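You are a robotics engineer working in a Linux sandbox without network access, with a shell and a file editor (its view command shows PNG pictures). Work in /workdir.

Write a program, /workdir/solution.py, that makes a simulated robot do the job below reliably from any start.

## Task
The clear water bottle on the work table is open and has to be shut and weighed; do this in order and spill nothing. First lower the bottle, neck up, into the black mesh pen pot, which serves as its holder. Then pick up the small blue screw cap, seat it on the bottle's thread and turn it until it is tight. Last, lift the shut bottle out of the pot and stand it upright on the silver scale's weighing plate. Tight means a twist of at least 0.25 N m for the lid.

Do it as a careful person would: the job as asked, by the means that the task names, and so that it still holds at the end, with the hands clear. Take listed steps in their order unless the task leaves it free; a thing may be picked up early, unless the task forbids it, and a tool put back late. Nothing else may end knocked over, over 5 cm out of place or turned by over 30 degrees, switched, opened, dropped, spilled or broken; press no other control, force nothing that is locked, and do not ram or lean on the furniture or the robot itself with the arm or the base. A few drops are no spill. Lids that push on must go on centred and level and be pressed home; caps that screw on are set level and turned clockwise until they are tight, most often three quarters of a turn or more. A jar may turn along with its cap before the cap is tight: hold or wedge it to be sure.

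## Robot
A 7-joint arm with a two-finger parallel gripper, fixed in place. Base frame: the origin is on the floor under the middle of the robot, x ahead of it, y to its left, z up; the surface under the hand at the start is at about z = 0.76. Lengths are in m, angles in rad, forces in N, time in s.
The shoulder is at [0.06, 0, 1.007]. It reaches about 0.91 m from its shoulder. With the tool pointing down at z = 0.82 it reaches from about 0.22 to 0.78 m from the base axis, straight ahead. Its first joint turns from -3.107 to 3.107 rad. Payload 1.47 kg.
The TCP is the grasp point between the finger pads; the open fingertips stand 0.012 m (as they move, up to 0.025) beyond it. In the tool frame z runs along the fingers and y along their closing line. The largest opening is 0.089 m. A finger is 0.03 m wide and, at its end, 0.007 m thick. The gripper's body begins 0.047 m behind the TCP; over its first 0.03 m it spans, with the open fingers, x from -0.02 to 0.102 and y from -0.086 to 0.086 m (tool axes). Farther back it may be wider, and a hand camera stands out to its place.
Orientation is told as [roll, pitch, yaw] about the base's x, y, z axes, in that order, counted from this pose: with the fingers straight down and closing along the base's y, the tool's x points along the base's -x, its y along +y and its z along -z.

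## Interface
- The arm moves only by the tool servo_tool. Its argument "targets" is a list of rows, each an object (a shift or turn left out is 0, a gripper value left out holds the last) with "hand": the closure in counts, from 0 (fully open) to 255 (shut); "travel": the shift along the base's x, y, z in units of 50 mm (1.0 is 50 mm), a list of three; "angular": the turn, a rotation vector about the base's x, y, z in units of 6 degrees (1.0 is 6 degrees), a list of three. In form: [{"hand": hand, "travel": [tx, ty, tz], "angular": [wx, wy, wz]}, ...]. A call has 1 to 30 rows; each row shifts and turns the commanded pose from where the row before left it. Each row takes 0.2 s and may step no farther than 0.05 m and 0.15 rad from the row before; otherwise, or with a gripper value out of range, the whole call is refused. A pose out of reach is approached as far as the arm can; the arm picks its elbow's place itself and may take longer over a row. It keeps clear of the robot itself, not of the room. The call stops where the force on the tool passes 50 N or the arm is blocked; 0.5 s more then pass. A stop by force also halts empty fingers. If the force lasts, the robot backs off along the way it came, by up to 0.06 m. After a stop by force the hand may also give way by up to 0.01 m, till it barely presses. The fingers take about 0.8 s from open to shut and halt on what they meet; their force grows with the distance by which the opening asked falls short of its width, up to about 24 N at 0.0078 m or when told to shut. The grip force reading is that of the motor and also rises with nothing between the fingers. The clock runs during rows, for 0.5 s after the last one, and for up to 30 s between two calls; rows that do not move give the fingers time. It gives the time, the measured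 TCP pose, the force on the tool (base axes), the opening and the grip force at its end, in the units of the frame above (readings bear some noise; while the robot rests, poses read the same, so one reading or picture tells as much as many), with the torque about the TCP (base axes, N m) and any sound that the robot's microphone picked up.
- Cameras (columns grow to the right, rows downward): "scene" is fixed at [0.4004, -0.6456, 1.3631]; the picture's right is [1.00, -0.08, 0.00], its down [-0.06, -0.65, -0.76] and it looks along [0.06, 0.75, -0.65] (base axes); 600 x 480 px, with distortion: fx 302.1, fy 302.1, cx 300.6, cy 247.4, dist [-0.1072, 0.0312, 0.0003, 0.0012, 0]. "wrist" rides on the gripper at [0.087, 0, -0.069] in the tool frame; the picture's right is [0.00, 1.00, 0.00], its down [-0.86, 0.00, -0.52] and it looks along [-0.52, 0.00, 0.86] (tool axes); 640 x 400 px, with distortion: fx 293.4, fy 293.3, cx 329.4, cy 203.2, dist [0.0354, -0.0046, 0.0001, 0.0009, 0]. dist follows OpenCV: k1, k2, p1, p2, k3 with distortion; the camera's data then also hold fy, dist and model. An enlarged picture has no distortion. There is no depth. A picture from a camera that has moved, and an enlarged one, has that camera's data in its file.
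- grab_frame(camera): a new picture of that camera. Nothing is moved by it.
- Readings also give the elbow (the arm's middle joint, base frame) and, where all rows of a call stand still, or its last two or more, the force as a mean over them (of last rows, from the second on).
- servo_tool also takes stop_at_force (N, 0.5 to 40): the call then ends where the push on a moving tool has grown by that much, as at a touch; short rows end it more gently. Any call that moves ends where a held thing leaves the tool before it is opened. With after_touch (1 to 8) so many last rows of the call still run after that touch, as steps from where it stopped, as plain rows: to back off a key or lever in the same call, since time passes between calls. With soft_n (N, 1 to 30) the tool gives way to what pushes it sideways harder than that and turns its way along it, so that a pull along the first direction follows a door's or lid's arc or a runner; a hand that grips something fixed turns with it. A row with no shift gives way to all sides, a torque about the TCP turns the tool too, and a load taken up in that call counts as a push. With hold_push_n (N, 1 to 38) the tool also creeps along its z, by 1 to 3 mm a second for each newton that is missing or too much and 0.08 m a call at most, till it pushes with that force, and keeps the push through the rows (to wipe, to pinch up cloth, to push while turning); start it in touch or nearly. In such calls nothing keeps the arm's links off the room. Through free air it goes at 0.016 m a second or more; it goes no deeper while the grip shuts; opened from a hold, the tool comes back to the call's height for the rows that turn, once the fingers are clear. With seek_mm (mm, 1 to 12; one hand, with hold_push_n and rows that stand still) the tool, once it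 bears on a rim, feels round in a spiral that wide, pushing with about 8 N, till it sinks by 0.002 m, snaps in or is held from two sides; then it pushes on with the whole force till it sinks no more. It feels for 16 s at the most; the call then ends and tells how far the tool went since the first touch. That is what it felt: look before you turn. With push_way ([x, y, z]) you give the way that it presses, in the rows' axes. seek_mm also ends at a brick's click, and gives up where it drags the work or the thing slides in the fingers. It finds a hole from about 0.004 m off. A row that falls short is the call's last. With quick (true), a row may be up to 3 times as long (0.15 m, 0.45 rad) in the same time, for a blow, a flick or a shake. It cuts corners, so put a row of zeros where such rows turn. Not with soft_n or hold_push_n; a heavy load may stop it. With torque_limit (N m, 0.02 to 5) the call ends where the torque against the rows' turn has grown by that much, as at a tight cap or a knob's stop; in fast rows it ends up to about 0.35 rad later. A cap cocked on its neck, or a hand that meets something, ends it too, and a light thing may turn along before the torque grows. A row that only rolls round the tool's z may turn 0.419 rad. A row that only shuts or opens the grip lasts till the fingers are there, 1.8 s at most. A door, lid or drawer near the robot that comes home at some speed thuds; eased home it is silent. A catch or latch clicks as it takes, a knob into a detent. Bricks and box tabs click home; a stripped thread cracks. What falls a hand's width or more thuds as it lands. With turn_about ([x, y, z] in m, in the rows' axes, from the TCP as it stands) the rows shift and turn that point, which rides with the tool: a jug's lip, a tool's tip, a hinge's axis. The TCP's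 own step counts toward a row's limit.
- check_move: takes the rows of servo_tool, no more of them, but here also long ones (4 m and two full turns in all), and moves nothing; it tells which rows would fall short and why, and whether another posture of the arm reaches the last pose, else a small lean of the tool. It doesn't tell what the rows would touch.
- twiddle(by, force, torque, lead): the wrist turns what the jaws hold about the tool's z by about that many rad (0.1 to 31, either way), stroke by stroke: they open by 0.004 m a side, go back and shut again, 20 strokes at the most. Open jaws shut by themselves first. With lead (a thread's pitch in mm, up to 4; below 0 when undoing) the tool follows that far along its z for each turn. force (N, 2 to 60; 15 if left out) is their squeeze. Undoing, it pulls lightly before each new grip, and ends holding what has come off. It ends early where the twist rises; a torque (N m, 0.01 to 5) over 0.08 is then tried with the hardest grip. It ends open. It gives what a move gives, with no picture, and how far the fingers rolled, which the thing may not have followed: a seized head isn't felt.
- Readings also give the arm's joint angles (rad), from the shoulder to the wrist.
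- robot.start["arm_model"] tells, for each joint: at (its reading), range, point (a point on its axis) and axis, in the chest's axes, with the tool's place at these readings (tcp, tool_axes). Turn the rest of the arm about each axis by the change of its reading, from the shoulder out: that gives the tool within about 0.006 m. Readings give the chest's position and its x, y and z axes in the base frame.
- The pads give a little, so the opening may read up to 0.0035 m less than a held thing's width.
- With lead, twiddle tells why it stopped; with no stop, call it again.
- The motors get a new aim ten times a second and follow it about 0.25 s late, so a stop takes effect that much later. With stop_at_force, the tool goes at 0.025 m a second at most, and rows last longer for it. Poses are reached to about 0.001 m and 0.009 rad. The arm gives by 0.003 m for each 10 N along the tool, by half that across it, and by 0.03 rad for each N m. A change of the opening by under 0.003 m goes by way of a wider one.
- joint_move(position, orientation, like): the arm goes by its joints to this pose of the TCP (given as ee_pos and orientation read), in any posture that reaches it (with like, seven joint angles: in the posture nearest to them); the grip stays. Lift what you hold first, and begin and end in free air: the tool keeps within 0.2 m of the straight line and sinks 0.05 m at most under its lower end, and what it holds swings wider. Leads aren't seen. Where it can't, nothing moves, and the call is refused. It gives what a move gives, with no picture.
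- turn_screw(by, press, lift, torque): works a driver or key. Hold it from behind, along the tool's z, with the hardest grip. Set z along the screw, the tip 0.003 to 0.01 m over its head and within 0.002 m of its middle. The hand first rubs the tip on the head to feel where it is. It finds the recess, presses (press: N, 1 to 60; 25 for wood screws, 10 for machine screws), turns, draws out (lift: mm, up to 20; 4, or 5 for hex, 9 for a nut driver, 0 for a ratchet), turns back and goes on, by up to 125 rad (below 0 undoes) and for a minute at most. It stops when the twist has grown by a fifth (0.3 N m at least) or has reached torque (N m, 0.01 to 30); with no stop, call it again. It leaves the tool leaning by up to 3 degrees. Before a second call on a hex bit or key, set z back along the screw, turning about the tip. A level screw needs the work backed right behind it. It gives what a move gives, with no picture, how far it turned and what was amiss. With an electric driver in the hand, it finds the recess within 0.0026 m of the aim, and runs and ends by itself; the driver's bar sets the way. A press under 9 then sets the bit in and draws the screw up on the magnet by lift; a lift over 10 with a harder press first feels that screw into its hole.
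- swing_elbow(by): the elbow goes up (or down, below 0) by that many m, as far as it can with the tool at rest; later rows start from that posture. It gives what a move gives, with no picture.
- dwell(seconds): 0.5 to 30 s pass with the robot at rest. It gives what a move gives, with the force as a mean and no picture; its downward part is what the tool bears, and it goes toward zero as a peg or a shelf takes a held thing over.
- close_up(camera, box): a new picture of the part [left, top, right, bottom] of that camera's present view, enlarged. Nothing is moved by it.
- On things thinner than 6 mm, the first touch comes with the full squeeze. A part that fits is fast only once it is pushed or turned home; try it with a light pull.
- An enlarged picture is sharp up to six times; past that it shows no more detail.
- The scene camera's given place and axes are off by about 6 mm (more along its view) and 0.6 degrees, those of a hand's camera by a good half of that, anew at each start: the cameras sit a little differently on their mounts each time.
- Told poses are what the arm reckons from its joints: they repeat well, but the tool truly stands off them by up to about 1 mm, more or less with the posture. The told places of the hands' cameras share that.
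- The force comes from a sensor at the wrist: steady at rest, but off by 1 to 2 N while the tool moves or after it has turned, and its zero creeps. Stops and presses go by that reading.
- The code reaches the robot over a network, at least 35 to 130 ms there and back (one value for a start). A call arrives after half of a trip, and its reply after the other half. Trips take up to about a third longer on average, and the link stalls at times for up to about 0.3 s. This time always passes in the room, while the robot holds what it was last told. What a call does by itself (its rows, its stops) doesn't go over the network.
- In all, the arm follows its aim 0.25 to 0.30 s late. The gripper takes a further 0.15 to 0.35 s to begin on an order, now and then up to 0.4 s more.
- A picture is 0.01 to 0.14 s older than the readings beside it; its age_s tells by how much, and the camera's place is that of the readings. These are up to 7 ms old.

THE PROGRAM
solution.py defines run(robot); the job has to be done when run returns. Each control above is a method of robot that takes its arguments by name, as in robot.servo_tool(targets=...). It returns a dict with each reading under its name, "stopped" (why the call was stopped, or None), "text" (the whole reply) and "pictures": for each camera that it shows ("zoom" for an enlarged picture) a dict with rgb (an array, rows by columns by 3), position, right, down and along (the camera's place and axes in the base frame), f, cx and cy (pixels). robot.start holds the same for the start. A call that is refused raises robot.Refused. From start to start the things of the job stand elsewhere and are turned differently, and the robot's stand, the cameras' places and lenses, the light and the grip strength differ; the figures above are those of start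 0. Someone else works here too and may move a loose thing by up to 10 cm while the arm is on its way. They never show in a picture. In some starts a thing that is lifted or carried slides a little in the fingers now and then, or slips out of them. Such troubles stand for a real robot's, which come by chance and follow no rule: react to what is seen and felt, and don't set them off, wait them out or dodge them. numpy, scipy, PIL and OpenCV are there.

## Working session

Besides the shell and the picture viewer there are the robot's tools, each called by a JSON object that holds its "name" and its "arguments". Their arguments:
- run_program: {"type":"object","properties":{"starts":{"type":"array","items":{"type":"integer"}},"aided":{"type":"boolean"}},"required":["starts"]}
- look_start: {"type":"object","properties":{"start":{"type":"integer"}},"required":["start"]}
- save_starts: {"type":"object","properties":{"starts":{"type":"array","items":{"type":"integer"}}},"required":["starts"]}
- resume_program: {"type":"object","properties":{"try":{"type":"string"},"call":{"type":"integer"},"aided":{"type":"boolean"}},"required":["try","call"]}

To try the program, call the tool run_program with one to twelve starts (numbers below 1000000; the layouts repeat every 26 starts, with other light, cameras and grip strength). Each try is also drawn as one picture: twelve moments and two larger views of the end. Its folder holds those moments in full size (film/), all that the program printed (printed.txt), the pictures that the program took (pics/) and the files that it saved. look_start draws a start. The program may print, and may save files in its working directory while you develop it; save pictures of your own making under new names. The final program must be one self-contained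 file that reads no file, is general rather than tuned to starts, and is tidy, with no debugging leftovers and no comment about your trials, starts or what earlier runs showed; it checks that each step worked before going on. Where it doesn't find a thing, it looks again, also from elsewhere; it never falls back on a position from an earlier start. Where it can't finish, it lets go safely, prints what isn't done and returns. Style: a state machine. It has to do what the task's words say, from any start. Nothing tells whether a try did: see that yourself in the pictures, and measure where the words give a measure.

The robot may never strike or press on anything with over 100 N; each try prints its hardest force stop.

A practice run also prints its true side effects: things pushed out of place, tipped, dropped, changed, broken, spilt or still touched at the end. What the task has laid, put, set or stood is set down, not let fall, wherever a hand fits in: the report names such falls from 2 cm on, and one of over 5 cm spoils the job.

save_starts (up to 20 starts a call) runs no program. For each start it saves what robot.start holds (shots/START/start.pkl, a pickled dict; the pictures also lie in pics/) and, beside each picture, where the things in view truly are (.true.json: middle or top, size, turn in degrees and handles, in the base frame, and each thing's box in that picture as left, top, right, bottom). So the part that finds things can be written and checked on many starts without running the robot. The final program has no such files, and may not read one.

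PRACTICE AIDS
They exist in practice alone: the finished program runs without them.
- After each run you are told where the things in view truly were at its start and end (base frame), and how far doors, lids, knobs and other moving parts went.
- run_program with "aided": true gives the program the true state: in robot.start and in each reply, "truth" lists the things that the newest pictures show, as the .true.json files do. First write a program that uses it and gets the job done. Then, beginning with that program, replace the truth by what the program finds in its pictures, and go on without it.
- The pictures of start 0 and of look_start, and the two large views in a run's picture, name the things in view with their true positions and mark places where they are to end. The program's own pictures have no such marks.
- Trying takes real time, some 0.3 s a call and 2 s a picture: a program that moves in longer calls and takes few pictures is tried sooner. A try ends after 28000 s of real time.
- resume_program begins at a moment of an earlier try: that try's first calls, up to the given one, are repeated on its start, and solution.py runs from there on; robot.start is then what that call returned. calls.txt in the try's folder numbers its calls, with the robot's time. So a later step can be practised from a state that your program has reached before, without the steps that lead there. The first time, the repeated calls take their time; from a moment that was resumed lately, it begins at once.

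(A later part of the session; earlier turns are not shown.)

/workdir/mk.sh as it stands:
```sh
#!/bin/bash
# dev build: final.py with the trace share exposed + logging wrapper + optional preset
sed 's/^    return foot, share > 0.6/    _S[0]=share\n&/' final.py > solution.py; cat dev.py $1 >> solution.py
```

{"name": "resume_program", "arguments": {"try": "034_start102", "call": 64, "aided": true}}

```text
start 102: the program ran to its end; ended at 254 s after 115 calls; force stops 0; side effects: none; picture: runs/037_start102/film.png
truly, at the start (base frame, m): water bottle middle [-0.006, 0.55, 0.866], turned 2.0 degrees; pen pot middle [0.192, 0.595, 0.809], turned -11.0 degrees; kitchen scale pan top [0.38, 0.412, 0.778], turned 0.0 degrees; kitchen scale middle [0.38, 0.394, 0.769], turned 0.0 degrees; lid middle [0.1, 0.324, 0.766], turned 0.0 degrees; kitchen scale tare button middle [0.435, 0.308, 0.779], slid to -0.0 (shut 0.0, open 0.002)
truly, at the end (base frame, m): water bottle middle [0.379, 0.412, 0.884], turned -58.0 degrees; pen pot middle [0.192, 0.595, 0.809], turned -13.0 degrees; lid middle [0.379, 0.412, 0.988], turned 135.0 degrees; kitchen scale middle [0.38, 0.394, 0.769], turned 0.0 degrees; kitchen scale tare button middle [0.435, 0.308, 0.779], slid to -0.0 (shut 0.0, open 0.002)
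truly, parts that move: kitchen scale tare button slides from 0 (shut) to 2 (open) mm: -0 at the start, -0 to -0 on the way, -0 at the end; kraft box right lid flap turns from 90 (shut) to 0 (open) degrees: 77 at the start, 77 to 77 on the way, 77 at the end; kraft box lid lip turns from 90 (shut) to 0 (open) degrees: 79 at the start, 79 to 79 on the way, 79 at the end; kraft box right side wall turns from 90 (shut) to 0 (open) degrees: 90 at the start, 90 to 90 on the way, 90 at the end; kraft box lid turns from 90 (shut) to 0 (open) degrees: 90.6 at the start, 90.6 to 90.6 on the way, 90.6 at the end; kraft box front wall turns from 90 (shut) to 0 (open) degrees: 90.5 at the start, 90.5 to 90.5 on the way, 90.5 at the end; kraft box right lip tab turns from 90 (shut) to 0 (open) degrees: 90 at the start, 90 to 90 on the way, 90 at the end; kraft box left lid flap turns from 90 (shut) to 0 (open) degrees: 77 at the start, 77 to 77 on the way, 77 at the end
move_cap: stopped in row 17: the held thing left the tool; the commanded pose is now the measured one
Done: the bottle is shut tight and stands on the scale.
```

```bash
cd /workdir; grep -E "STATE|PRINT|TRUE.*lid|lying" runs/037_start102/log.txt | sed 's/.*\(lid \[[^]]*\] y[^ ]* t[^ ]*\).*/\1/; s/array//g' | tr '\n' ' ' | cut -c1-1200; ./mk.sh
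```

```text
lid [0.099, 0.547, 0.776] y11.0 t90 STATE survey STATE take_cap     lying (([0.0994, 0.5471, 0.76  ]), np.True_, ([ 0.2023, -0.9793, -0.    ])) STATE move_cap     lying (([0.0992, 0.5473, 0.76  ]), np.True_, ([ 0.1987, -0.9801, -0.    ])) lid [0.099, 0.548, 1.027] y11.0 t90 lid [0.033, 0.559, 1.027] y2.0 t90 lid [0.046, 0.42, 0.766] y18.0 t0 PRINT move_cap: stopped in row 17: the held thing left the tool; the commanded pose is now the measured one STATE recover STATE survey STATE take_cap lid [0.046, 0.42, 0.767] y18.0 t0 lid [0.047, 0.42, 0.796] y18.0 t0 lid [0.047, 0.42, 1.03] y18.0 t0 STATE seat_cap lid [0.229, 0.573, 1.004] y72.0 t0 lid [0.23, 0.573, 1.004] y72.0 t0 lid [0.229, 0.573, 1.004] y72.0 t0 lid [0.192, 0.596, 0.981] y72.0 t0 lid [0.193, 0.597, 0.977] y72.0 t0 STATE start_thread lid [0.193, 0.597, 0.977] y71.0 t0 lid [0.192, 0.597, 0.977] y71.0 t0 lid [0.194, 0.596, 0.975] y-66.0 t1 lid [0.194, 0.595, 0.976] y-66.0 t0 lid [0.192, 0.596, 0.975] y-66.0 t0 lid [0.193, 0.594, 0.976] y-66.0 t0 lid [0.192, 0.593, 0.979] y-66.0 t0 lid [0.193, 0.594, 0.98] y-66.0 t1 lid [0.193, 0.594, 0.976] y-67.0 t1 lid [0.194, 0.592, 0.975] y-67.0 t0 STATE run_down lid [0.195, 0.594, 0.976]
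```

{"name": "run_program", "arguments": {"starts": [114,115,116,117,118,119,120,121,122,123,124,125], "aided": true}}

```text
start 114: the program ran to its end; ended at 345 s after 239 calls; force stops 0; side effects: none; picture: runs/038_start114/film.png
truly, at the start (base frame, m): water bottle middle [0.546, 0.063, 0.866], turned -173.0 degrees; pen pot middle [0.56, -0.213, 0.809], turned -55.0 degrees; kitchen scale pan top [0.468, -0.465, 0.778], turned -90.0 degrees; lid middle [0.38, -0.185, 0.766], turned -90.0 degrees; kitchen scale middle [0.45, -0.465, 0.769], turned -90.0 degrees; kitchen scale tare button middle [0.364, -0.52, 0.779], slid to -0.0 (shut 0.0, open 0.002)
truly, at the end (base frame, m): water bottle middle [0.467, -0.465, 0.884], turned 120.0 degrees; pen pot middle [0.561, -0.213, 0.809], turned -57.0 degrees; kitchen scale pan top [0.468, -0.465, 0.778], turned -90.0 degrees; lid middle [0.467, -0.465, 0.988], turned 8.0 degrees; kitchen scale middle [0.45, -0.465, 0.769], turned -90.0 degrees; kitchen scale tare button middle [0.364, -0.52, 0.779], slid to -0.0 (shut 0.0, open 0.002); top blank left front flap middle [0.506, -0.638, 0.783], turned to -0.0 degrees (shut 90.0, open 0.0); eleventh blank left front flap middle [0.507, -0.63, 0.775], turned to -0.0 degrees (shut 90.0, open 0.0); fifteenth blank left front flap middle [0.508, -0.628, 0.772], turned to -0.0 degrees (shut 90.0, open 0.0); nineteenth blank left front flap middle [0.507, -0.623, 0.769], turned to -0.0 degrees (shut 90.0, open 0.0); twenty-second blank left front flap middle [0.508, -0.62, 0.767], turned to -0.0 degrees (shut 90.0, open 0.0); twenty-sixth blank left front flap middle [0.506, -0.616, 0.763], turned to 0.0 degrees (shut 90.0,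 open 0.0); twenty-ninth blank left front flap middle [0.498, -0.617, 0.761], turned to 0.0 degrees (shut 90.0, open 0.0); top blank left side wall middle [0.604, -0.645, 0.783], turned to -0.0 degrees (shut 90.0, open 0.0); second blank left side wall middle [0.604, -0.645, 0.782], turned to -0.0 degrees (shut 90.0, open 0.0); third blank left side wall middle [0.605, -0.644, 0.781], turned to -0.0 degrees (shut 90.0, open 0.0)
truly, parts that move: kitchen scale tare button slides from 0 (shut) to 2 (open) mm: -0 at the start, -0 to -0 on the way, -0 at the end; kraft box lid lip turns from 90 (shut) to 0 (open) degrees: 79 at the start, 79 to 79 on the way, 79 at the end; kraft box right lip tab turns from 90 (shut) to 0 (open) degrees: 90 at the start, 90 to 90 on the way, 90 at the end; kraft box lid turns from 90 (shut) to 0 (open) degrees: 90.6 at the start, 90.6 to 90.6 on the way, 90.6 at the end; kraft box front wall turns from 90 (shut) to 0 (open) degrees: 90.5 at the start, 90.5 to 90.5 on the way, 90.5 at the end; kraft box right lid flap turns from 90 (shut) to 0 (open) degrees: 77 at the start, 77 to 77 on the way, 77 at the end; kraft box left lid flap turns from 90 (shut) to 0 (open) degrees: 77 at the start, 77 to 77 on the way, 77 at the end; kraft box right side wall turns from 90 (shut) to 0 (open) degrees: 90 at the start, 90 to 90 on the way, 90 at the end
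seat_cap: stopped in row 11: the held thing left the tool; the commanded pose is now the measured one
Done: the bottle is shut tight and stands on the scale.

start 115: the program ran to its end; ended at 179 s after 133 calls; force stops 0; side effects: none; picture: runs/038_start115/film.png
truly, at the start (base frame, m): water bottle middle [0.034, 0.519, 0.866], turned 160.0 degrees; pen pot middle [0.156, 0.546, 0.809], turned 40.0 degrees; kitchen scale pan top [0.38, 0.474, 0.778], turned 0.0 degrees; lid middle [0.1, 0.386, 0.766], turned 0.0 degrees; kitchen scale middle [0.38, 0.456, 0.769], turned 0.0 degrees
truly, at the end (base frame, m): water bottle middle [0.381, 0.477, 0.884], turned 107.0 degrees; pen pot middle [0.156, 0.547, 0.809], turned 38.0 degrees; lid middle [0.381, 0.477, 0.988], turned 109.0 degrees; kitchen scale middle [0.38, 0.456, 0.769], turned 0.0 degrees; kitchen scale tare button middle [0.435, 0.37, 0.779], slid to -0.0 (shut 0.0, open 0.002); top blank left front flap middle [0.638, 0.556, 0.783], turned to -0.0 degrees (shut 90.0, open 0.0); third blank left front flap middle [0.637, 0.557, 0.781], turned to -0.0 degrees (shut 90.0, open 0.0); eleventh blank left front flap middle [0.63, 0.557, 0.775], turned to -0.0 degrees (shut 90.0, open 0.0); seventh blank left front flap middle [0.635, 0.558, 0.778], turned to -0.0 degrees (shut 90.0, open 0.0); nineteenth blank left front flap middle [0.623, 0.557, 0.769], turned to -0.0 degrees (shut 90.0, open 0.0); twenty-sixth blank left front flap middle [0.616, 0.556, 0.763], turned to 0.0 degrees (shut 90.0, open 0.0); fifteenth blank left front flap middle [0.628, 0.558, 0.772], turned to -0.0 degrees (shut 90.0, open 0.0); twenty-second blank left front flap middle [0.62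, 0.558, 0.767], turned to -0.0 degrees (shut 90.0, open 0.0); twenty-ninth blank left front flap middle [0.617, 0.548, 0.761], turned to 0.0 degrees (shut 90.0, open 0.0)
truly, parts that move: kraft box right lip tab turns from 90 (shut) to 0 (open) degrees: 90 at the start, 90 to 90 on the way, 90 at the end; kraft box right lid flap turns from 90 (shut) to 0 (open) degrees: 77 at the start, 77 to 77 on the way, 77 at the end; kraft box lid lip turns from 90 (shut) to 0 (open) degrees: 79 at the start, 79 to 79 on the way, 79 at the end; kraft box right side wall turns from 90 (shut) to 0 (open) degrees: 90 at the start, 90 to 90 on the way, 90 at the end; kraft box front wall turns from 90 (shut) to 0 (open) degrees: 90.5 at the start, 90.5 to 90.5 on the way, 90.5 at the end; kraft box lid turns from 90 (shut) to 0 (open) degrees: 90.6 at the start, 90.6 to 90.6 on the way, 90.6 at the end; kraft box right back flap turns from 90 (shut) to 0 (open) degrees: 94 at the start, 94 to 94 on the way, 94 at the end; kraft box right front flap turns from 90 (shut) to 0 (open) degrees: 90 at the start, 90 to 90 on the way, 90 at the end
Done: the bottle is shut tight and stands on the scale.

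start 116: the program ran to its end; ended at 188 s after 133 calls; force stops 0; side effects: none; picture: runs/038_start116/film.png
truly, at the start (base frame, m): water bottle middle [0.472, -0.037, 0.866], turned 69.0 degrees; pen pot middle [0.505, -0.288, 0.809], turned -82.0 degrees; kitchen scale pan top [0.327, -0.38, 0.778], turned -90.0 degrees; kitchen scale tare button middle [0.223, -0.435, 0.779], slid to -0.0 (shut 0.0, open 0.002)
truly, at the end (base frame, m): water bottle middle [0.329, -0.38, 0.884], turned 10.0 degrees; pen pot middle [0.505, -0.288, 0.809], turned -84.0 degrees; lid middle [0.329, -0.38, 0.988], turned 149.0 degrees; kitchen scale middle [0.309, -0.38, 0.769], turned -90.0 degrees; kitchen scale tare button middle [0.223, -0.435, 0.779], slid to -0.0 (shut 0.0, open 0.002); top blank left front flap middle [0.506, -0.638, 0.783], turned to -0.0 degrees (shut 90.0, open 0.0)
truly, parts that move: kitchen scale tare button slides from 0 (shut) to 2 (open) mm: -0 at the start, -0 to -0 on the way, -0 at the end; kraft box right lip tab turns from 90 (shut) to 0 (open) degrees: 90 at the start, 90 to 90 on the way, 90 at the end; kraft box right lid flap turns from 90 (shut) to 0 (open) degrees: 77 at the start, 77 to 77 on the way, 77 at the end; kraft box right side wall turns from 90 (shut) to 0 (open) degrees: 90 at the start, 90 to 90 on the way, 90 at the end; kraft box lid lip turns from 90 (shut) to 0 (open) degrees: 79 at the start, 79 to 79 on the way, 79 at the end; kraft box lid turns from 90 (shut) to 0 (open) degrees: 90.6 at the start, 90.6 to 90.6 on the way, 90.6 at the end; kraft box right back flap turns from 90 (shut) to 0 (open) degrees: 94 at the start, 94 to 94 on the way, 94 at the end; kraft box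 front wall turns from 90 (shut) to 0 (open) degrees: 90.5 at the start, 90.5 to 90.5 on the way, 90.5 at the end
Done: the bottle is shut tight and stands on the scale.

start 117: the program ran to its end; ended at 197 s after 142 calls; force stops 0; side effects: none; picture: runs/038_start117/film.png
truly, at the start (base frame, m): water bottle middle [0.178, 0.815, 0.866], turned -21.0 degrees; pen pot middle [0.265, 0.599, 0.809], turned -20.0 degrees; kitchen scale pan top [0.545, 0.568, 0.778], turned 0.0 degrees; lid middle [0.265, 0.48, 0.766], turned 0.0 degrees
truly, at the end (base frame, m): water bottle middle [0.543, 0.569, 0.884], turned -71.0 degrees; pen pot middle [0.267, 0.6, 0.809], turned -22.0 degrees; kitchen scale pan top [0.545, 0.568, 0.778], turned 0.0 degrees; lid middle [0.543, 0.569, 0.988], turned 166.0 degrees; kitchen scale middle [0.545, 0.55, 0.769], turned 0.0 degrees; kitchen scale tare button middle [0.6, 0.464, 0.779], slid to -0.0 (shut 0.0, open 0.002); top blank left front flap middle [0.688, 0.606, 0.783], turned to -0.0 degrees (shut 90.0, open 0.0); second blank left front flap middle [0.688, 0.606, 0.782], turned to -0.0 degrees (shut 90.0, open 0.0); third blank left front flap middle [0.687, 0.607, 0.781], turned to -0.0 degrees (shut 90.0, open 0.0); fourth blank left front flap middle [0.687, 0.606, 0.781], turned to -0.0 degrees (shut 90.0, open 0.0); fifth blank left front flap middle [0.686, 0.607, 0.78], turned to -0.0 degrees (shut 90.0, open 0.0); sixth blank left front flap middle [0.686, 0.606, 0.779], turned to -0.0 degrees (shut 90.0, open 0.0); eleventh blank left front flap middle [0.68, 0.607, 0.775], turned to -0.0 degrees (shut 90.0, open 0.0); seventh blank left front flap middle [0.685, 0.608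, 0.778], turned to -0.0 degrees (shut 90.0, open 0.0); eighth blank left front flap middle [0.685, 0.608, 0.777], turned to -0.0 degrees (shut 90.0, open 0.0); twelfth blank left front flap middle [0.68, 0.607, 0.774], turned to -0.0 degrees (shut 90.0, open 0.0)
truly, parts that move: kraft box right lip tab turns from 90 (shut) to 0 (open) degrees: 90 at the start, 90 to 90 on the way, 90 at the end; kraft box right lid flap turns from 90 (shut) to 0 (open) degrees: 77 at the start, 77 to 77 on the way, 77 at the end; kraft box lid lip turns from 90 (shut) to 0 (open) degrees: 79 at the start, 79 to 79 on the way, 79 at the end; kraft box lid turns from 90 (shut) to 0 (open) degrees: 90.6 at the start, 90.6 to 90.6 on the way, 90.6 at the end; kraft box right side wall turns from 90 (shut) to 0 (open) degrees: 90 at the start, 90 to 90 on the way, 90 at the end; kraft box front wall turns from 90 (shut) to 0 (open) degrees: 90.5 at the start, 90.5 to 90.5 on the way, 90.5 at the end; kraft box left lid flap turns from 90 (shut) to 0 (open) degrees: 77 at the start, 77 to 77 on the way, 77 at the end; kraft box right front flap turns from 90 (shut) to 0 (open) degrees: 90 at the start, 90 to 90 on the way, 90 at the end
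Done: the bottle is shut tight and stands on the scale.

start 118: the program ran to its end; ended at 284 s after 205 calls; force stops 0; side effects: none; picture: runs/038_start118/film.png
truly, at the start (base frame, m): water bottle middle [-0.007, 0.563, 0.866], turned -97.0 degrees; pen pot middle [0.267, 0.619, 0.809], turned 120.0 degrees; kitchen scale pan top [0.43, 0.386, 0.778], turned 0.0 degrees; kitchen scale middle [0.43, 0.368, 0.769], turned 0.0 degrees; kitchen scale tare button middle [0.485, 0.282, 0.779], slid to -0.0 (shut 0.0, open 0.002); lid middle [0.15, 0.298, 0.766], turned 0.0 degrees
truly, at the end (base frame, m): water bottle middle [0.434, 0.383, 0.884], turned -158.0 degrees; pen pot middle [0.271, 0.622, 0.809], turned 115.0 degrees; lid middle [0.434, 0.383, 0.988], turned 129.0 degrees; kitchen scale middle [0.43, 0.368, 0.769], turned 0.0 degrees; kitchen scale tare button middle [0.485, 0.282, 0.779], slid to -0.0 (shut 0.0, open 0.002)
truly, parts that move: kitchen scale tare button slides from 0 (shut) to 2 (open) mm: -0 at the start, -0 to -0 on the way, -0 at the end; kraft box right lid flap turns from 90 (shut) to 0 (open) degrees: 77 at the start, 77 to 77 on the way, 77 at the end; kraft box lid lip turns from 90 (shut) to 0 (open) degrees: 79 at the start, 79 to 79 on the way, 79 at the end; kraft box lid turns from 90 (shut) to 0 (open) degrees: 90.6 at the start, 90.6 to 90.6 on the way, 90.6 at the end; kraft box right side wall turns from 90 (shut) to 0 (open) degrees: 90 at the start, 90 to 90 on the way, 90 at the end; kraft box front wall turns from 90 (shut) to 0 (open) degrees: 90.5 at the start, 90.5 to 90.5 on the way, 90.5 at the end; kraft box left lid flap turns from 90 (shut) to 0 (open) degrees: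 77 at the start, 77 to 77 on the way, 77 at the end; kraft box left lip tab turns from 90 (shut) to 0 (open) degrees: 90 at the start, 90 to 90 on the way, 90 at the end
take_bottle: the bottle did not come up with the hand
take_bottle: stopped in row 10: the held thing left the tool; the commanded pose is now the measured one
seat_cap: stopped in row 12: the held thing left the tool; the commanded pose is now the measured one
Done: the bottle is shut tight and stands on the scale.

start 119: the program ran to its end; ended at 188 s after 134 calls; force stops 0; side effects: none; picture: runs/038_start119/film.png
truly, at the start (base frame, m): water bottle middle [0.103, 0.734, 0.866], turned -75.0 degrees; pen pot middle [0.208, 0.523, 0.809], turned -13.0 degrees; kitchen scale pan top [0.495, 0.518, 0.778], turned 0.0 degrees; lid middle [0.215, 0.43, 0.766], turned 0.0 degrees
truly, at the end (base frame, m): water bottle middle [0.494, 0.521, 0.884], turned -124.0 degrees; pen pot middle [0.209, 0.523, 0.809], turned -15.0 degrees; kitchen scale pan top [0.495, 0.518, 0.778], turned 0.0 degrees; lid middle [0.494, 0.521, 0.988], turned 64.0 degrees; kitchen scale middle [0.495, 0.5, 0.769], turned 0.0 degrees; kitchen scale tare button middle [0.55, 0.414, 0.779], slid to -0.0 (shut 0.0, open 0.002); top blank left front flap middle [0.638, 0.556, 0.783], turned to -0.0 degrees (shut 90.0, open 0.0); second blank left front flap middle [0.638, 0.556, 0.782], turned to -0.0 degrees (shut 90.0, open 0.0); third blank left front flap middle [0.637, 0.557, 0.781], turned to -0.0 degrees (shut 90.0, open 0.0); fourth blank left front flap middle [0.637, 0.556, 0.781], turned to -0.0 degrees (shut 90.0, open 0.0); fifth blank left front flap middle [0.636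, 0.557, 0.78], turned to -0.0 degrees (shut 90.0, open 0.0); sixth blank left front flap middle [0.636, 0.556, 0.779], turned to -0.0 degrees (shut 90.0, open 0.0); seventh blank left front flap middle [0.635, 0.558, 0.778], turned to -0.0 degrees (shut 90.0, open 0.0); eleventh blank left front flap middle [0.63, 0.557, 0.775], turned to -0.0 degrees (shut 90.0, open 0.0); eighth blank left front flap middle [0.635, 0.558, 0.777], turned to -0.0 degrees (shut 90.0, open 0.0); twelfth blank left front flap middle [0.63, 0.557, 0.774], turned to -0.0 degrees (shut 90.0, open 0.0)
truly, parts that move: kraft box right lip tab turns from 90 (shut) to 0 (open) degrees: 90 at the start, 90 to 90 on the way, 90 at the end; kraft box right lid flap turns from 90 (shut) to 0 (open) degrees: 77 at the start, 77 to 77 on the way, 77 at the end; kraft box lid lip turns from 90 (shut) to 0 (open) degrees: 79 at the start, 79 to 79 on the way, 79 at the end; kraft box lid turns from 90 (shut) to 0 (open) degrees: 90.6 at the start, 90.6 to 90.6 on the way, 90.6 at the end; kraft box right side wall turns from 90 (shut) to 0 (open) degrees: 90 at the start, 90 to 90 on the way, 90 at the end; kraft box front wall turns from 90 (shut) to 0 (open) degrees: 90.5 at the start, 90.5 to 90.5 on the way, 90.5 at the end; kraft box left lip tab turns from 90 (shut) to 0 (open) degrees: 90 at the start, 90 to 90 on the way, 90 at the end; kraft box left lid flap turns from 90 (shut) to 0 (open) degrees: 77 at the start, 77 to 77 on the way, 77 at the end
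Done: the bottle is shut tight and stands on the scale.

start 120: the program ran to its end; ended at 182 s after 144 calls; force stops 0; side effects: none; picture: runs/038_start120/film.png
truly, at the start (base frame, m): water bottle middle [-0.009, 0.643, 0.866], turned -14.0 degrees; pen pot middle [0.258, 0.581, 0.809], turned -168.0 degrees; kitchen scale pan top [0.38, 0.427, 0.778], turned 0.0 degrees; lid middle [0.1, 0.339, 0.766], turned 0.0 degrees; kraft box right lip tab middle [-0.093, 0.672, 0.821], turned to 90.0 degrees (shut 90.0, open 0.0)
truly, at the end (base frame, m): water bottle middle [0.378, 0.426, 0.884], turned -62.0 degrees; pen pot middle [0.258, 0.582, 0.809], turned -170.0 degrees; lid middle [0.378, 0.426, 0.988], turned 129.0 degrees; kitchen scale middle [0.38, 0.409, 0.769], turned 0.0 degrees; kitchen scale tare button middle [0.435, 0.323, 0.779], slid to -0.0 (shut 0.0, open 0.002); top blank left front flap middle [0.638, 0.556, 0.783], turned to -0.0 degrees (shut 90.0, open 0.0); third blank left front flap middle [0.637, 0.557, 0.781], turned to -0.0 degrees (shut 90.0, open 0.0); fourth blank left front flap middle [0.637, 0.556, 0.781], turned to -0.0 degrees (shut 90.0, open 0.0); eleventh blank left front flap middle [0.63, 0.557, 0.775], turned to -0.0 degrees (shut 90.0, open 0.0); sixth blank left front flap middle [0.636, 0.556, 0.779], turned to -0.0 degrees (shut 90.0, open 0.0); nineteenth blank left front flap middle [0.623, 0.557, 0.769], turned to -0.0 degrees (shut 90.0, open 0.0); twenty-ninth blank left front flap middle [0.617, 0.548, 0.761], turned to 0.0 degrees (shut 90.0, open 0.0); seventh blank left front flap middle [0.635, 0.558, 0.778], turned to -0.0 degrees (shut 90.0, open 0.0); twenty-sixth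 blank left front flap middle [0.616, 0.556, 0.763], turned to 0.0 degrees (shut 90.0, open 0.0); thirteenth blank left front flap middle [0.63, 0.557, 0.774], turned to -0.0 degrees (shut 90.0, open 0.0); twentieth blank left front flap middle [0.622, 0.557, 0.768], turned to -0.0 degrees (shut 90.0, open 0.0)
truly, parts that move: kraft box right lip tab turns from 90 (shut) to 0 (open) degrees: 90 at the start, 90 to 90 on the way, 90 at the end; kraft box right lid flap turns from 90 (shut) to 0 (open) degrees: 77 at the start, 77 to 77 on the way, 77 at the end; kraft box right side wall turns from 90 (shut) to 0 (open) degrees: 90 at the start, 90 to 90 on the way, 90 at the end; kraft box lid turns from 90 (shut) to 0 (open) degrees: 90.6 at the start, 90.6 to 90.6 on the way, 90.6 at the end; kraft box lid lip turns from 90 (shut) to 0 (open) degrees: 79 at the start, 79 to 79 on the way, 79 at the end; kraft box front wall turns from 90 (shut) to 0 (open) degrees: 90.5 at the start, 90.5 to 90.5 on the way, 90.5 at the end; kraft box left lid flap turns from 90 (shut) to 0 (open) degrees: 77 at the start, 77 to 77 on the way, 77 at the end; kraft box right front flap turns from 90 (shut) to 0 (open) degrees: 90 at the start, 90 to 90 on the way, 90 at the end
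Done: the bottle is shut tight and stands on the scale.

start 121: the program ran to its end; ended at 223 s after 162 calls; force stops 0; side effects: none; picture: runs/038_start121/film.png
truly, at the start (base frame, m): water bottle middle [0.566, -0.078, 0.866], turned -40.0 degrees; pen pot middle [0.522, -0.196, 0.809], turned -19.0 degrees; kitchen scale pan top [0.344, -0.38, 0.778], turned -90.0 degrees; kitchen scale middle [0.326, -0.38, 0.769], turned -90.0 degrees; kitchen scale tare button middle [0.24, -0.435, 0.779], slid to -0.0 (shut 0.0, open 0.002)
truly, at the end (base frame, m): water bottle middle [0.345, -0.376, 0.884], turned -101.0 degrees; pen pot middle [0.525, -0.196, 0.809], turned -23.0 degrees; kitchen scale pan top [0.344, -0.38, 0.778], turned -90.0 degrees; lid middle [0.345, -0.376, 0.988], turned 40.0 degrees; kitchen scale middle [0.326, -0.38, 0.769], turned -90.0 degrees; kitchen scale tare button middle [0.24, -0.435, 0.779], slid to -0.0 (shut 0.0, open 0.002)
truly, parts that move: kitchen scale tare button slides from 0 (shut) to 2 (open) mm: -0 at the start, -0 to -0 on the way, -0 at the end; kraft box right lid flap turns from 90 (shut) to 0 (open) degrees: 77 at the start, 77 to 77 on the way, 77 at the end; kraft box right lip tab turns from 90 (shut) to 0 (open) degrees: 90 at the start, 90 to 90 on the way, 90 at the end; kraft box right side wall turns from 90 (shut) to 0 (open) degrees: 90 at the start, 90 to 90 on the way, 90 at the end; kraft box lid turns from 90 (shut) to 0 (open) degrees: 90.6 at the start, 90.6 to 90.6 on the way, 90.6 at the end; kraft box lid lip turns from 90 (shut) to 0 (open) degrees: 79 at the start, 79 to 79 on the way, 79 at the end; kraft box front wall turns from 90 (shut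) to 0 (open) degrees: 90.5 at the start, 90.5 to 90.5 on the way, 90.5 at the end; kraft box left lid flap turns from 90 (shut) to 0 (open) degrees: 77 at the start, 77 to 77 on the way, 77 at the end
take_bottle: the bottle did not come up with the hand
Done: the bottle is shut tight and stands on the scale.

start 122: the program ran to its end; ended at 208 s after 141 calls; force stops 0; side effects: none; picture: runs/038_start122/film.png
truly, at the start (base frame, m): water bottle middle [0.633, -0.044, 0.866], turned 81.0 degrees; pen pot middle [0.49, -0.163, 0.809], turned 129.0 degrees; kitchen scale pan top [0.41, -0.38, 0.778], turned -90.0 degrees; kitchen scale tare button middle [0.306, -0.435, 0.779], slid to -0.0 (shut 0.0, open 0.002); kitchen scale middle [0.392, -0.38, 0.769], turned -90.0 degrees
truly, at the end (base frame, m): water bottle middle [0.408, -0.378, 0.884], turned 0.0 degrees; pen pot middle [0.492, -0.162, 0.809], turned 127.0 degrees; kitchen scale pan top [0.41, -0.38, 0.778], turned -90.0 degrees; lid middle [0.408, -0.378, 0.988], turned 30.0 degrees; kitchen scale middle [0.392, -0.38, 0.769], turned -90.0 degrees; kitchen scale tare button middle [0.306, -0.435, 0.779], slid to -0.0 (shut 0.0, open 0.002); top blank left front flap middle [0.505, -0.638, 0.783], turned to -0.0 degrees (shut 90.0, open 0.0); second blank left front flap middle [0.506, -0.638, 0.782], turned to -0.0 degrees (shut 90.0, open 0.0); third blank left front flap middle [0.507, -0.637, 0.781], turned to -0.0 degrees (shut 90.0, open 0.0); eleventh blank left front flap middle [0.507, -0.63, 0.775], turned to -0.0 degrees (shut 90.0, open 0.0); nineteenth blank left front flap middle [0.507, -0.623, 0.769], turned to -0.0 degrees (shut 90.0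, open 0.0); seventh blank left front flap middle [0.507, -0.635, 0.778], turned to -0.0 degrees (shut 90.0, open 0.0); twenty-sixth blank left front flap middle [0.506, -0.616, 0.763], turned to 0.0 degrees (shut 90.0, open 0.0); fifteenth blank left front flap middle [0.508, -0.628, 0.772], turned to -0.0 degrees (shut 90.0, open 0.0); twenty-second blank left front flap middle [0.508, -0.62, 0.767], turned to -0.0 degrees (shut 90.0, open 0.0); twenty-ninth blank left front flap middle [0.497, -0.617, 0.761], turned to 0.0 degrees (shut 90.0, open 0.0)
truly, parts that move: kitchen scale tare button slides from 0 (shut) to 2 (open) mm: -0 at the start, -0 to -0 on the way, -0 at the end; kraft box right lid flap turns from 90 (shut) to 0 (open) degrees: 77 at the start, 77 to 77 on the way, 77 at the end; kraft box right lip tab turns from 90 (shut) to 0 (open) degrees: 90 at the start, 90 to 90 on the way, 90 at the end; kraft box right side wall turns from 90 (shut) to 0 (open) degrees: 90 at the start, 90 to 90 on the way, 90 at the end; kraft box lid turns from 90 (shut) to 0 (open) degrees: 90.6 at the start, 90.6 to 90.6 on the way, 90.6 at the end; kraft box lid lip turns from 90 (shut) to 0 (open) degrees: 79 at the start, 79 to 79 on the way, 79 at the end; kraft box front wall turns from 90 (shut) to 0 (open) degrees: 90.5 at the start, 90.5 to 90.5 on the way, 90.5 at the end; kraft box left lid flap turns from 90 (shut) to 0 (open) degrees: 77 at the start, 77 to 77 on the way, 77 at the end
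Done: the bottle is shut tight and stands on the scale.

start 123: the program ran to its end; ended at 180 s after 133 calls; force stops 0; side effects: none; picture: runs/038_start123/film.png
truly, at the start (base frame, m): water bottle middle [0.378, 0.458, 0.866], turned -122.0 degrees; pen pot middle [0.536, 0.399, 0.809], turned 162.0 degrees; kitchen scale pan top [0.611, 0.074, 0.778], turned -45.0 degrees; lid middle [0.351, 0.209, 0.766], turned -45.0 degrees
truly, at the end (base frame, m): water bottle middle [0.61, 0.076, 0.884], turned 172.0 degrees; pen pot middle [0.537, 0.4, 0.809], turned 160.0 degrees; kitchen scale pan top [0.611, 0.074, 0.778], turned -45.0 degrees; lid middle [0.61, 0.076, 0.988], turned 77.0 degrees; kitchen scale middle [0.598, 0.061, 0.769], turned -45.0 degrees; kitchen scale tare button middle [0.576, -0.039, 0.779], slid to -0.0 (shut 0.0, open 0.002); top blank left front flap middle [0.879, -0.023, 0.783], turned to -0.0 degrees (shut 90.0, open 0.0); eleventh blank left front flap middle [0.875, -0.016, 0.775], turned to -0.0 degrees (shut 90.0, open 0.0); nineteenth blank left front flap middle [0.869, -0.011, 0.769], turned to -0.0 degrees (shut 90.0, open 0.0); twenty-sixth blank left front flap middle [0.864, -0.007, 0.763], turned to 0.0 degrees (shut 90.0, open 0.0); twenty-ninth blank left front flap middle [0.859, -0.013, 0.761], turned to 0.0 degrees (shut 90.0, open 0.0)
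truly, parts that move: kraft box right lip tab turns from 90 (shut) to 0 (open) degrees: 90 at the start, 90 to 90 on the way, 90 at the end; kraft box lid lip turns from 90 (shut) to 0 (open) degrees: 79 at the start, 79 to 79 on the way, 79 at the end; kraft box right lid flap turns from 90 (shut) to 0 (open) degrees: 77 at the start, 77 to 77 on the way, 77 at the end; kraft box lid turns from 90 (shut) to 0 (open) degrees: 90.6 at the start, 90.6 to 90.6 on the way, 90.6 at the end; kraft box front wall turns from 90 (shut) to 0 (open) degrees: 90.5 at the start, 90.5 to 90.5 on the way, 90.5 at the end; kraft box right side wall turns from 90 (shut) to 0 (open) degrees: 90 at the start, 90 to 90 on the way, 90 at the end; kraft box left lid flap turns from 90 (shut) to 0 (open) degrees: 77 at the start, 77 to 77 on the way, 77 at the end; kraft box left side wall turns from 90 (shut) to 0 (open) degrees: 90 at the start, 90 to 90 on the way, 90 at the end
Done: the bottle is shut tight and stands on the scale.

start 124: the program ran to its end; ended at 211 s after 155 calls; force stops 0; side effects: none; picture: runs/038_start124/film.png
truly, at the start (base frame, m): water bottle middle [0.047, 0.555, 0.866], turned 78.0 degrees; pen pot middle [0.205, 0.744, 0.809], turned 152.0 degrees; kitchen scale pan top [0.537, 0.518, 0.778], turned 0.0 degrees; kraft box lid lip middle [-0.023, 0.747, 0.824], turned to 79.0 degrees (shut 90.0, open 0.0); kraft box front wall middle [-0.023, 0.753, 0.801], turned to 90.5 degrees (shut 90.0, open 0.0); kraft box lid middle [-0.023, 0.809, 0.843], turned to 90.6 degrees (shut 90.0, open 0.0); lid middle [0.257, 0.43, 0.766], turned 0.0 degrees; kraft box right lid flap middle [0.069, 0.809, 0.827], turned to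 77.0 degrees (shut 90.0, open 0.0); kraft box right side wall middle [0.063, 0.81, 0.801], turned to 90.0 degrees (shut 90.0, open 0.0)
truly, at the end (base frame, m): water bottle middle [0.536, 0.518, 0.884], turned -1.0 degrees; pen pot middle [0.205, 0.745, 0.809], turned 150.0 degrees; kitchen scale pan top [0.537, 0.518, 0.778], turned 0.0 degrees; lid middle [0.536, 0.518, 0.988], turned 84.0 degrees; kitchen scale middle [0.537, 0.5, 0.769], turned 0.0 degrees; kitchen scale tare button middle [0.592, 0.414, 0.779], slid to -0.0 (shut 0.0, open 0.002); top blank left front flap middle [0.688, 0.556, 0.783], turned to -0.0 degrees (shut 90.0, open 0.0); second blank left front flap middle [0.688, 0.556, 0.782], turned to -0.0 degrees (shut 90.0, open 0.0); third blank left front flap middle [0.687, 0.557, 0.781], turned to -0.0 degrees (shut 90.0, open 0.0); fourth blank left front flap middle [0.687, 0.556, 0.781], turned to -0.0 degrees (shut 90.0, open 0.0); fifth blank left front flap middle [0.686, 0.557, 0.78], turned to -0.0 degrees (shut 90.0, open 0.0); sixth blank left front flap middle [0.686, 0.556, 0.779], turned to -0.0 degrees (shut 90.0, open 0.0); seventh blank left front flap middle [0.685, 0.558, 0.778], turned to -0.0 degrees (shut 90.0, open 0.0); eleventh blank left front flap middle [0.68, 0.557, 0.775], turned to -0.0 degrees (shut 90.0, open 0.0); twelfth blank left front flap middle [0.68, 0.557, 0.774], turned to -0.0 degrees (shut 90.0, open 0.0); ninth blank left front flap middle [0.684, 0.557, 0.777], turned to -0.0 degrees (shut 90.0, open 0.0)
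truly, parts that move: kraft box lid lip turns from 90 (shut) to 0 (open) degrees: 79 at the start, 79 to 79 on the way, 79 at the end; kraft box front wall turns from 90 (shut) to 0 (open) degrees: 90.5 at the start, 90.5 to 90.5 on the way, 90.5 at the end; kraft box lid turns from 90 (shut) to 0 (open) degrees: 90.6 at the start, 90.6 to 90.6 on the way, 90.6 at the end; kraft box right lid flap turns from 90 (shut) to 0 (open) degrees: 77 at the start, 77 to 77 on the way, 77 at the end; kraft box right side wall turns from 90 (shut) to 0 (open) degrees: 90 at the start, 90 to 90 on the way, 90 at the end; kraft box left lid flap turns from 90 (shut) to 0 (open) degrees: 77 at the start, 77 to 77 on the way, 77 at the end; kraft box back wall turns from 90 (shut) to 0 (open) degrees: 90.1 at the start, 90.1 to 90.1 on the way, 90.1 at the end; kraft box right lip tab turns from 90 (shut) to 0 (open) degrees: 90 at the start, 90 to 90 on the way, 90 at the end
Done: the bottle is shut tight and stands on the scale.

start 125: the program ran to its end; ended at 242 s after 178 calls; force stops 0; side effects: none; picture: runs/038_start125/film.png
truly, at the start (base frame, m): water bottle middle [0.018, 0.618, 0.866], turned 145.0 degrees; pen pot middle [0.159, 0.603, 0.809], turned -29.0 degrees; kitchen scale pan top [0.38, 0.429, 0.778], turned 0.0 degrees; kitchen scale tare button middle [0.435, 0.325, 0.779], slid to -0.0 (shut 0.0, open 0.002)
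truly, at the end (base frame, m): water bottle middle [0.381, 0.429, 0.884], turned 75.0 degrees; pen pot middle [0.159, 0.604, 0.809], turned -31.0 degrees; kitchen scale pan top [0.38, 0.429, 0.778], turned 0.0 degrees; lid middle [0.381, 0.429, 0.988], turned 120.0 degrees; kitchen scale middle [0.38, 0.411, 0.769], turned 0.0 degrees; kitchen scale tare button middle [0.435, 0.325, 0.779], slid to -0.0 (shut 0.0, open 0.002); top blank left front flap middle [0.638, 0.556, 0.783], turned to -0.0 degrees (shut 90.0, open 0.0); eleventh blank left front flap middle [0.63, 0.557, 0.775], turned to -0.0 degrees (shut 90.0, open 0.0); nineteenth blank left front flap middle [0.623, 0.557, 0.769], turned to -0.0 degrees (shut 90.0, open 0.0); twenty-ninth blank left front flap middle [0.617, 0.548, 0.761], turned to 0.0 degrees (shut 90.0, open 0.0); twenty-sixth blank left front flap middle [0.616, 0.556, 0.763], turned to 0.0 degrees (shut 90.0, open 0.0); fifteenth blank left front flap middle [0.628, 0.558, 0.772], turned to -0.0 degrees (shut 90.0, open 0.0); twenty-second blank left front flap middle [0.62, 0.558, 0.767], turned to -0.0 degrees (shut 90.0, open 0.0)
truly, parts that move: kitchen scale tare button slides from 0 (shut) to 2 (open) mm: -0 at the start, -0 to -0 on the way, -0 at the end; kraft box right lip tab turns from 90 (shut) to 0 (open) degrees: 90 at the start, 90 to 90 on the way, 90 at the end; kraft box right lid flap turns from 90 (shut) to 0 (open) degrees: 77 at the start, 77 to 77 on the way, 77 at the end; kraft box right side wall turns from 90 (shut) to 0 (open) degrees: 90 at the start, 90 to 90 on the way, 90 at the end; kraft box lid turns from 90 (shut) to 0 (open) degrees: 90.6 at the start, 90.6 to 90.6 on the way, 90.6 at the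 end; kraft box lid lip turns from 90 (shut) to 0 (open) degrees: 79 at the start, 79 to 79 on the way, 79 at the end; kraft box front wall turns from 90 (shut) to 0 (open) degrees: 90.5 at the start, 90.5 to 90.5 on the way, 90.5 at the end; kraft box left lid flap turns from 90 (shut) to 0 (open) degrees: 77 at the start, 77 to 77 on the way, 77 at the end
take_bottle: the bottle did not come up with the hand
take_cap: stopped in row 8: the held thing left the tool; the commanded pose is now the measured one
Done: the bottle is shut tight and stands on the scale.
```

```bash
cd /workdir; python summ.py 038 | cut -c1-260; for s in 121 125; do sed -n '/STATE take_bottle/,/STATE survey/p' runs/038_start$s/log.txt | sed -n '1,/STATE survey/p' | tail -n +9 | sed 's/ o=\[[^]]*\]//; s/ T=\[[^]]*\]//' | grep -v -E "spot|trace" | cut -c1-150 | head -18; done
```

```text
038    114 L10 t=345 F=28 turn 246+13 pot 1mm -2° pan [ -1   0 106] t0 seats -2 {'tip_cap': 2, 'seat_cap': 2, 'take_cap': 5} | seat_cap: the held thing left the tool 
038    115 L11 t=179 F=26 turn 245+14 pot 1mm -2° pan [  1   3 106] t0 seats 1  |  
038    116 L12 t=188 F=27 turn 245+15 pot 0mm -2° pan [  2   0 106] t0 seats 1  |  
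038    117 L13 t=197 F=27 turn 246+12 pot 2mm -2° pan [ -2   1 106] t0 seats 1  |  
038    118 L14 t=284 F=26 turn 247+13 pot 5mm -5° pan [  4  -3 106] t0 seats 1 {'seat_cap': 2, 'take_bottle': 3, 'take_cap': 2} | take_bottle: the bottle did not come up with the hand / take_bottle: the held thing left the tool / seat_cap: the held thing left 
038    119 L15 t=188 F=27 turn 244+14 pot 1mm -2° pan [ -1   3 106] t0 seats 1  |  
038    120 L16 t=182 F=27 turn 245+16 pot 1mm -2° pan [ -2  -1 106] t0 seats 1  |  
038    121 L17 t=223 F=26 turn 247+13 pot 3mm -4° pan [  1   4 106] t0 seats 2 {'seat_cap': 2, 'take_bottle': 2} | take_bottle: the bottle did not come up with the hand 
038    122 L18 t=207 F=27 turn 245+14 pot 2mm -2° pan [ -2   2 106] t0 seats 1  |  
038    123 L19 t=180 F=27 turn 246+14 pot 1mm -2° pan [ -1   2 106] t0 seats 1  |  
038    124 L20 t=211 F=25 turn 248+11 pot 1mm -2° pan [ -1   0 106] t0 seats 1  |  
038    125 L21 t=242 F=26 turn 248+12 pot 1mm -2° pan [  1   0 106] t0 seats 1 {'take_bottle': 2, 'take_cap': 2} | take_bottle: the bottle did not come up with the hand / take_cap: the held thing left the tool 
  27 servo n4 {'stop_at_force': 4.0} t=35 p=[ 0.5672 -0.0799  0.9739] F=[ 0.3 -0.1 -0.1] w=0.054 g=0.1
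  28 dwell n0  t=36 p=[ 0.5671 -0.0799  0.9743] F=[ 0.2  0.  -0.4] w=0.054 g=0.0
  29 servo n1  t=38 p=[ 0.5672 -0.0797  0.9744] F=[ 0.3  0.2 -0.2] w=0.0264 g=27.1
      TRUE bottle [0.566, -0.079, 0.867] y-40.0 t0
  30 servo n3  t=39 p=[ 0.5672 -0.0795  0.9906] F=[0.1 0.5 1.9] w=0.026 g=3.6
      TRUE bottle [0.566, -0.077, 0.867] y-41.0 t1
  31 dwell n0  t=40 p=[ 0.5672 -0.0798  0.9906] F=[0.5 0.6 2.2] w=0.026 g=26.7
PRINT take_bottle: the bottle did not come up with the hand
STATE recover
  32 servo n3 {'stop_at_force': 3.0} t=41 p=[ 0.5674 -0.0799  0.9906] F=[0.2 0.8 0.5] w=0.026 g=26.7 stopped in row 2: the force on the tool changed b
  33 servo n1  t=43 p=[ 0.5674 -0.0798  0.9906] F=[-0.2 -0.2  0.2] w=0.0536 g=0.0
      TRUE bottle [0.566, -0.075, 0.866] y-41.0 t0
  34 servo n4  t=44 p=[ 0.567  -0.0794  1.0306] F=[ 0.4 -0.1  0. ] w=0.0536 g=0.1
  35 servo n2  t=46 p=[ 0.5669 -0.0794  1.0305] F=[ 0.1 -0.1 -0.1] w=0.0887 g=0.0
  36 servo n3  t=47 p=[ 0.5666 -0.0794  1.08  ] F=[ 0.1  0.  -0.1] w=0.0887 g=0.0
STATE survey
  27 servo n4 {'stop_at_force': 4.0} t=34 p=[0.0188 0.615  0.9739] F=[-0.1 -0.1 -0.1] w=0.0539 g=0.1
  28 dwell n0  t=35 p=[0.0187 0.615  0.9743] F=[-0.1 -0.2 -0.1] w=0.0539 g=0.1
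  29 servo n1  t=37 p=[0.0186 0.615  0.9743] F=[-0.4 -0.3  0. ] w=0.0264 g=28.2
      TRUE bottle [0.018, 0.618, 0.867] y145.0 t0
  30 servo n3  t=38 p=[0.0184 0.6151 0.9884] F=[-0.2 -0.1 -0.1] w=0.0255 g=27.8
      TRUE bottle [0.019, 0.617, 0.867] y144.0 t0
  31 dwell n0  t=39 p=[0.0183 0.6152 0.9884] F=[-0.2 -0.1 -0.2] w=0.0255 g=27.7
PRINT take_bottle: the bottle did not come up with the hand
STATE recover
  32 servo n3 {'stop_at_force': 3.0} t=40 p=[0.0183 0.6154 0.9883] F=[ 0.  -0.4  0.2] w=0.0255 g=28.2 stopped in row 2: the force on the tool changed 
  33 servo n1  t=42 p=[0.0183 0.6155 0.9884] F=[ 0.  -0.1  0.1] w=0.0545 g=0.0
      TRUE bottle [0.018, 0.617, 0.866] y144.0 t0
  34 servo n4  t=43 p=[0.0188 0.6149 1.0279] F=[ 0.  -0.1 -0.2] w=0.0545 g=0.0
  35 servo n2  t=45 p=[0.0185 0.6148 1.0307] F=[-0.1  0.   0. ] w=0.0887 g=0.1
  36 servo n3  t=46 p=[0.0183 0.6148 1.0795] F=[ 0.1  0.  -0.3] w=0.0887 g=0.1
STATE survey
```

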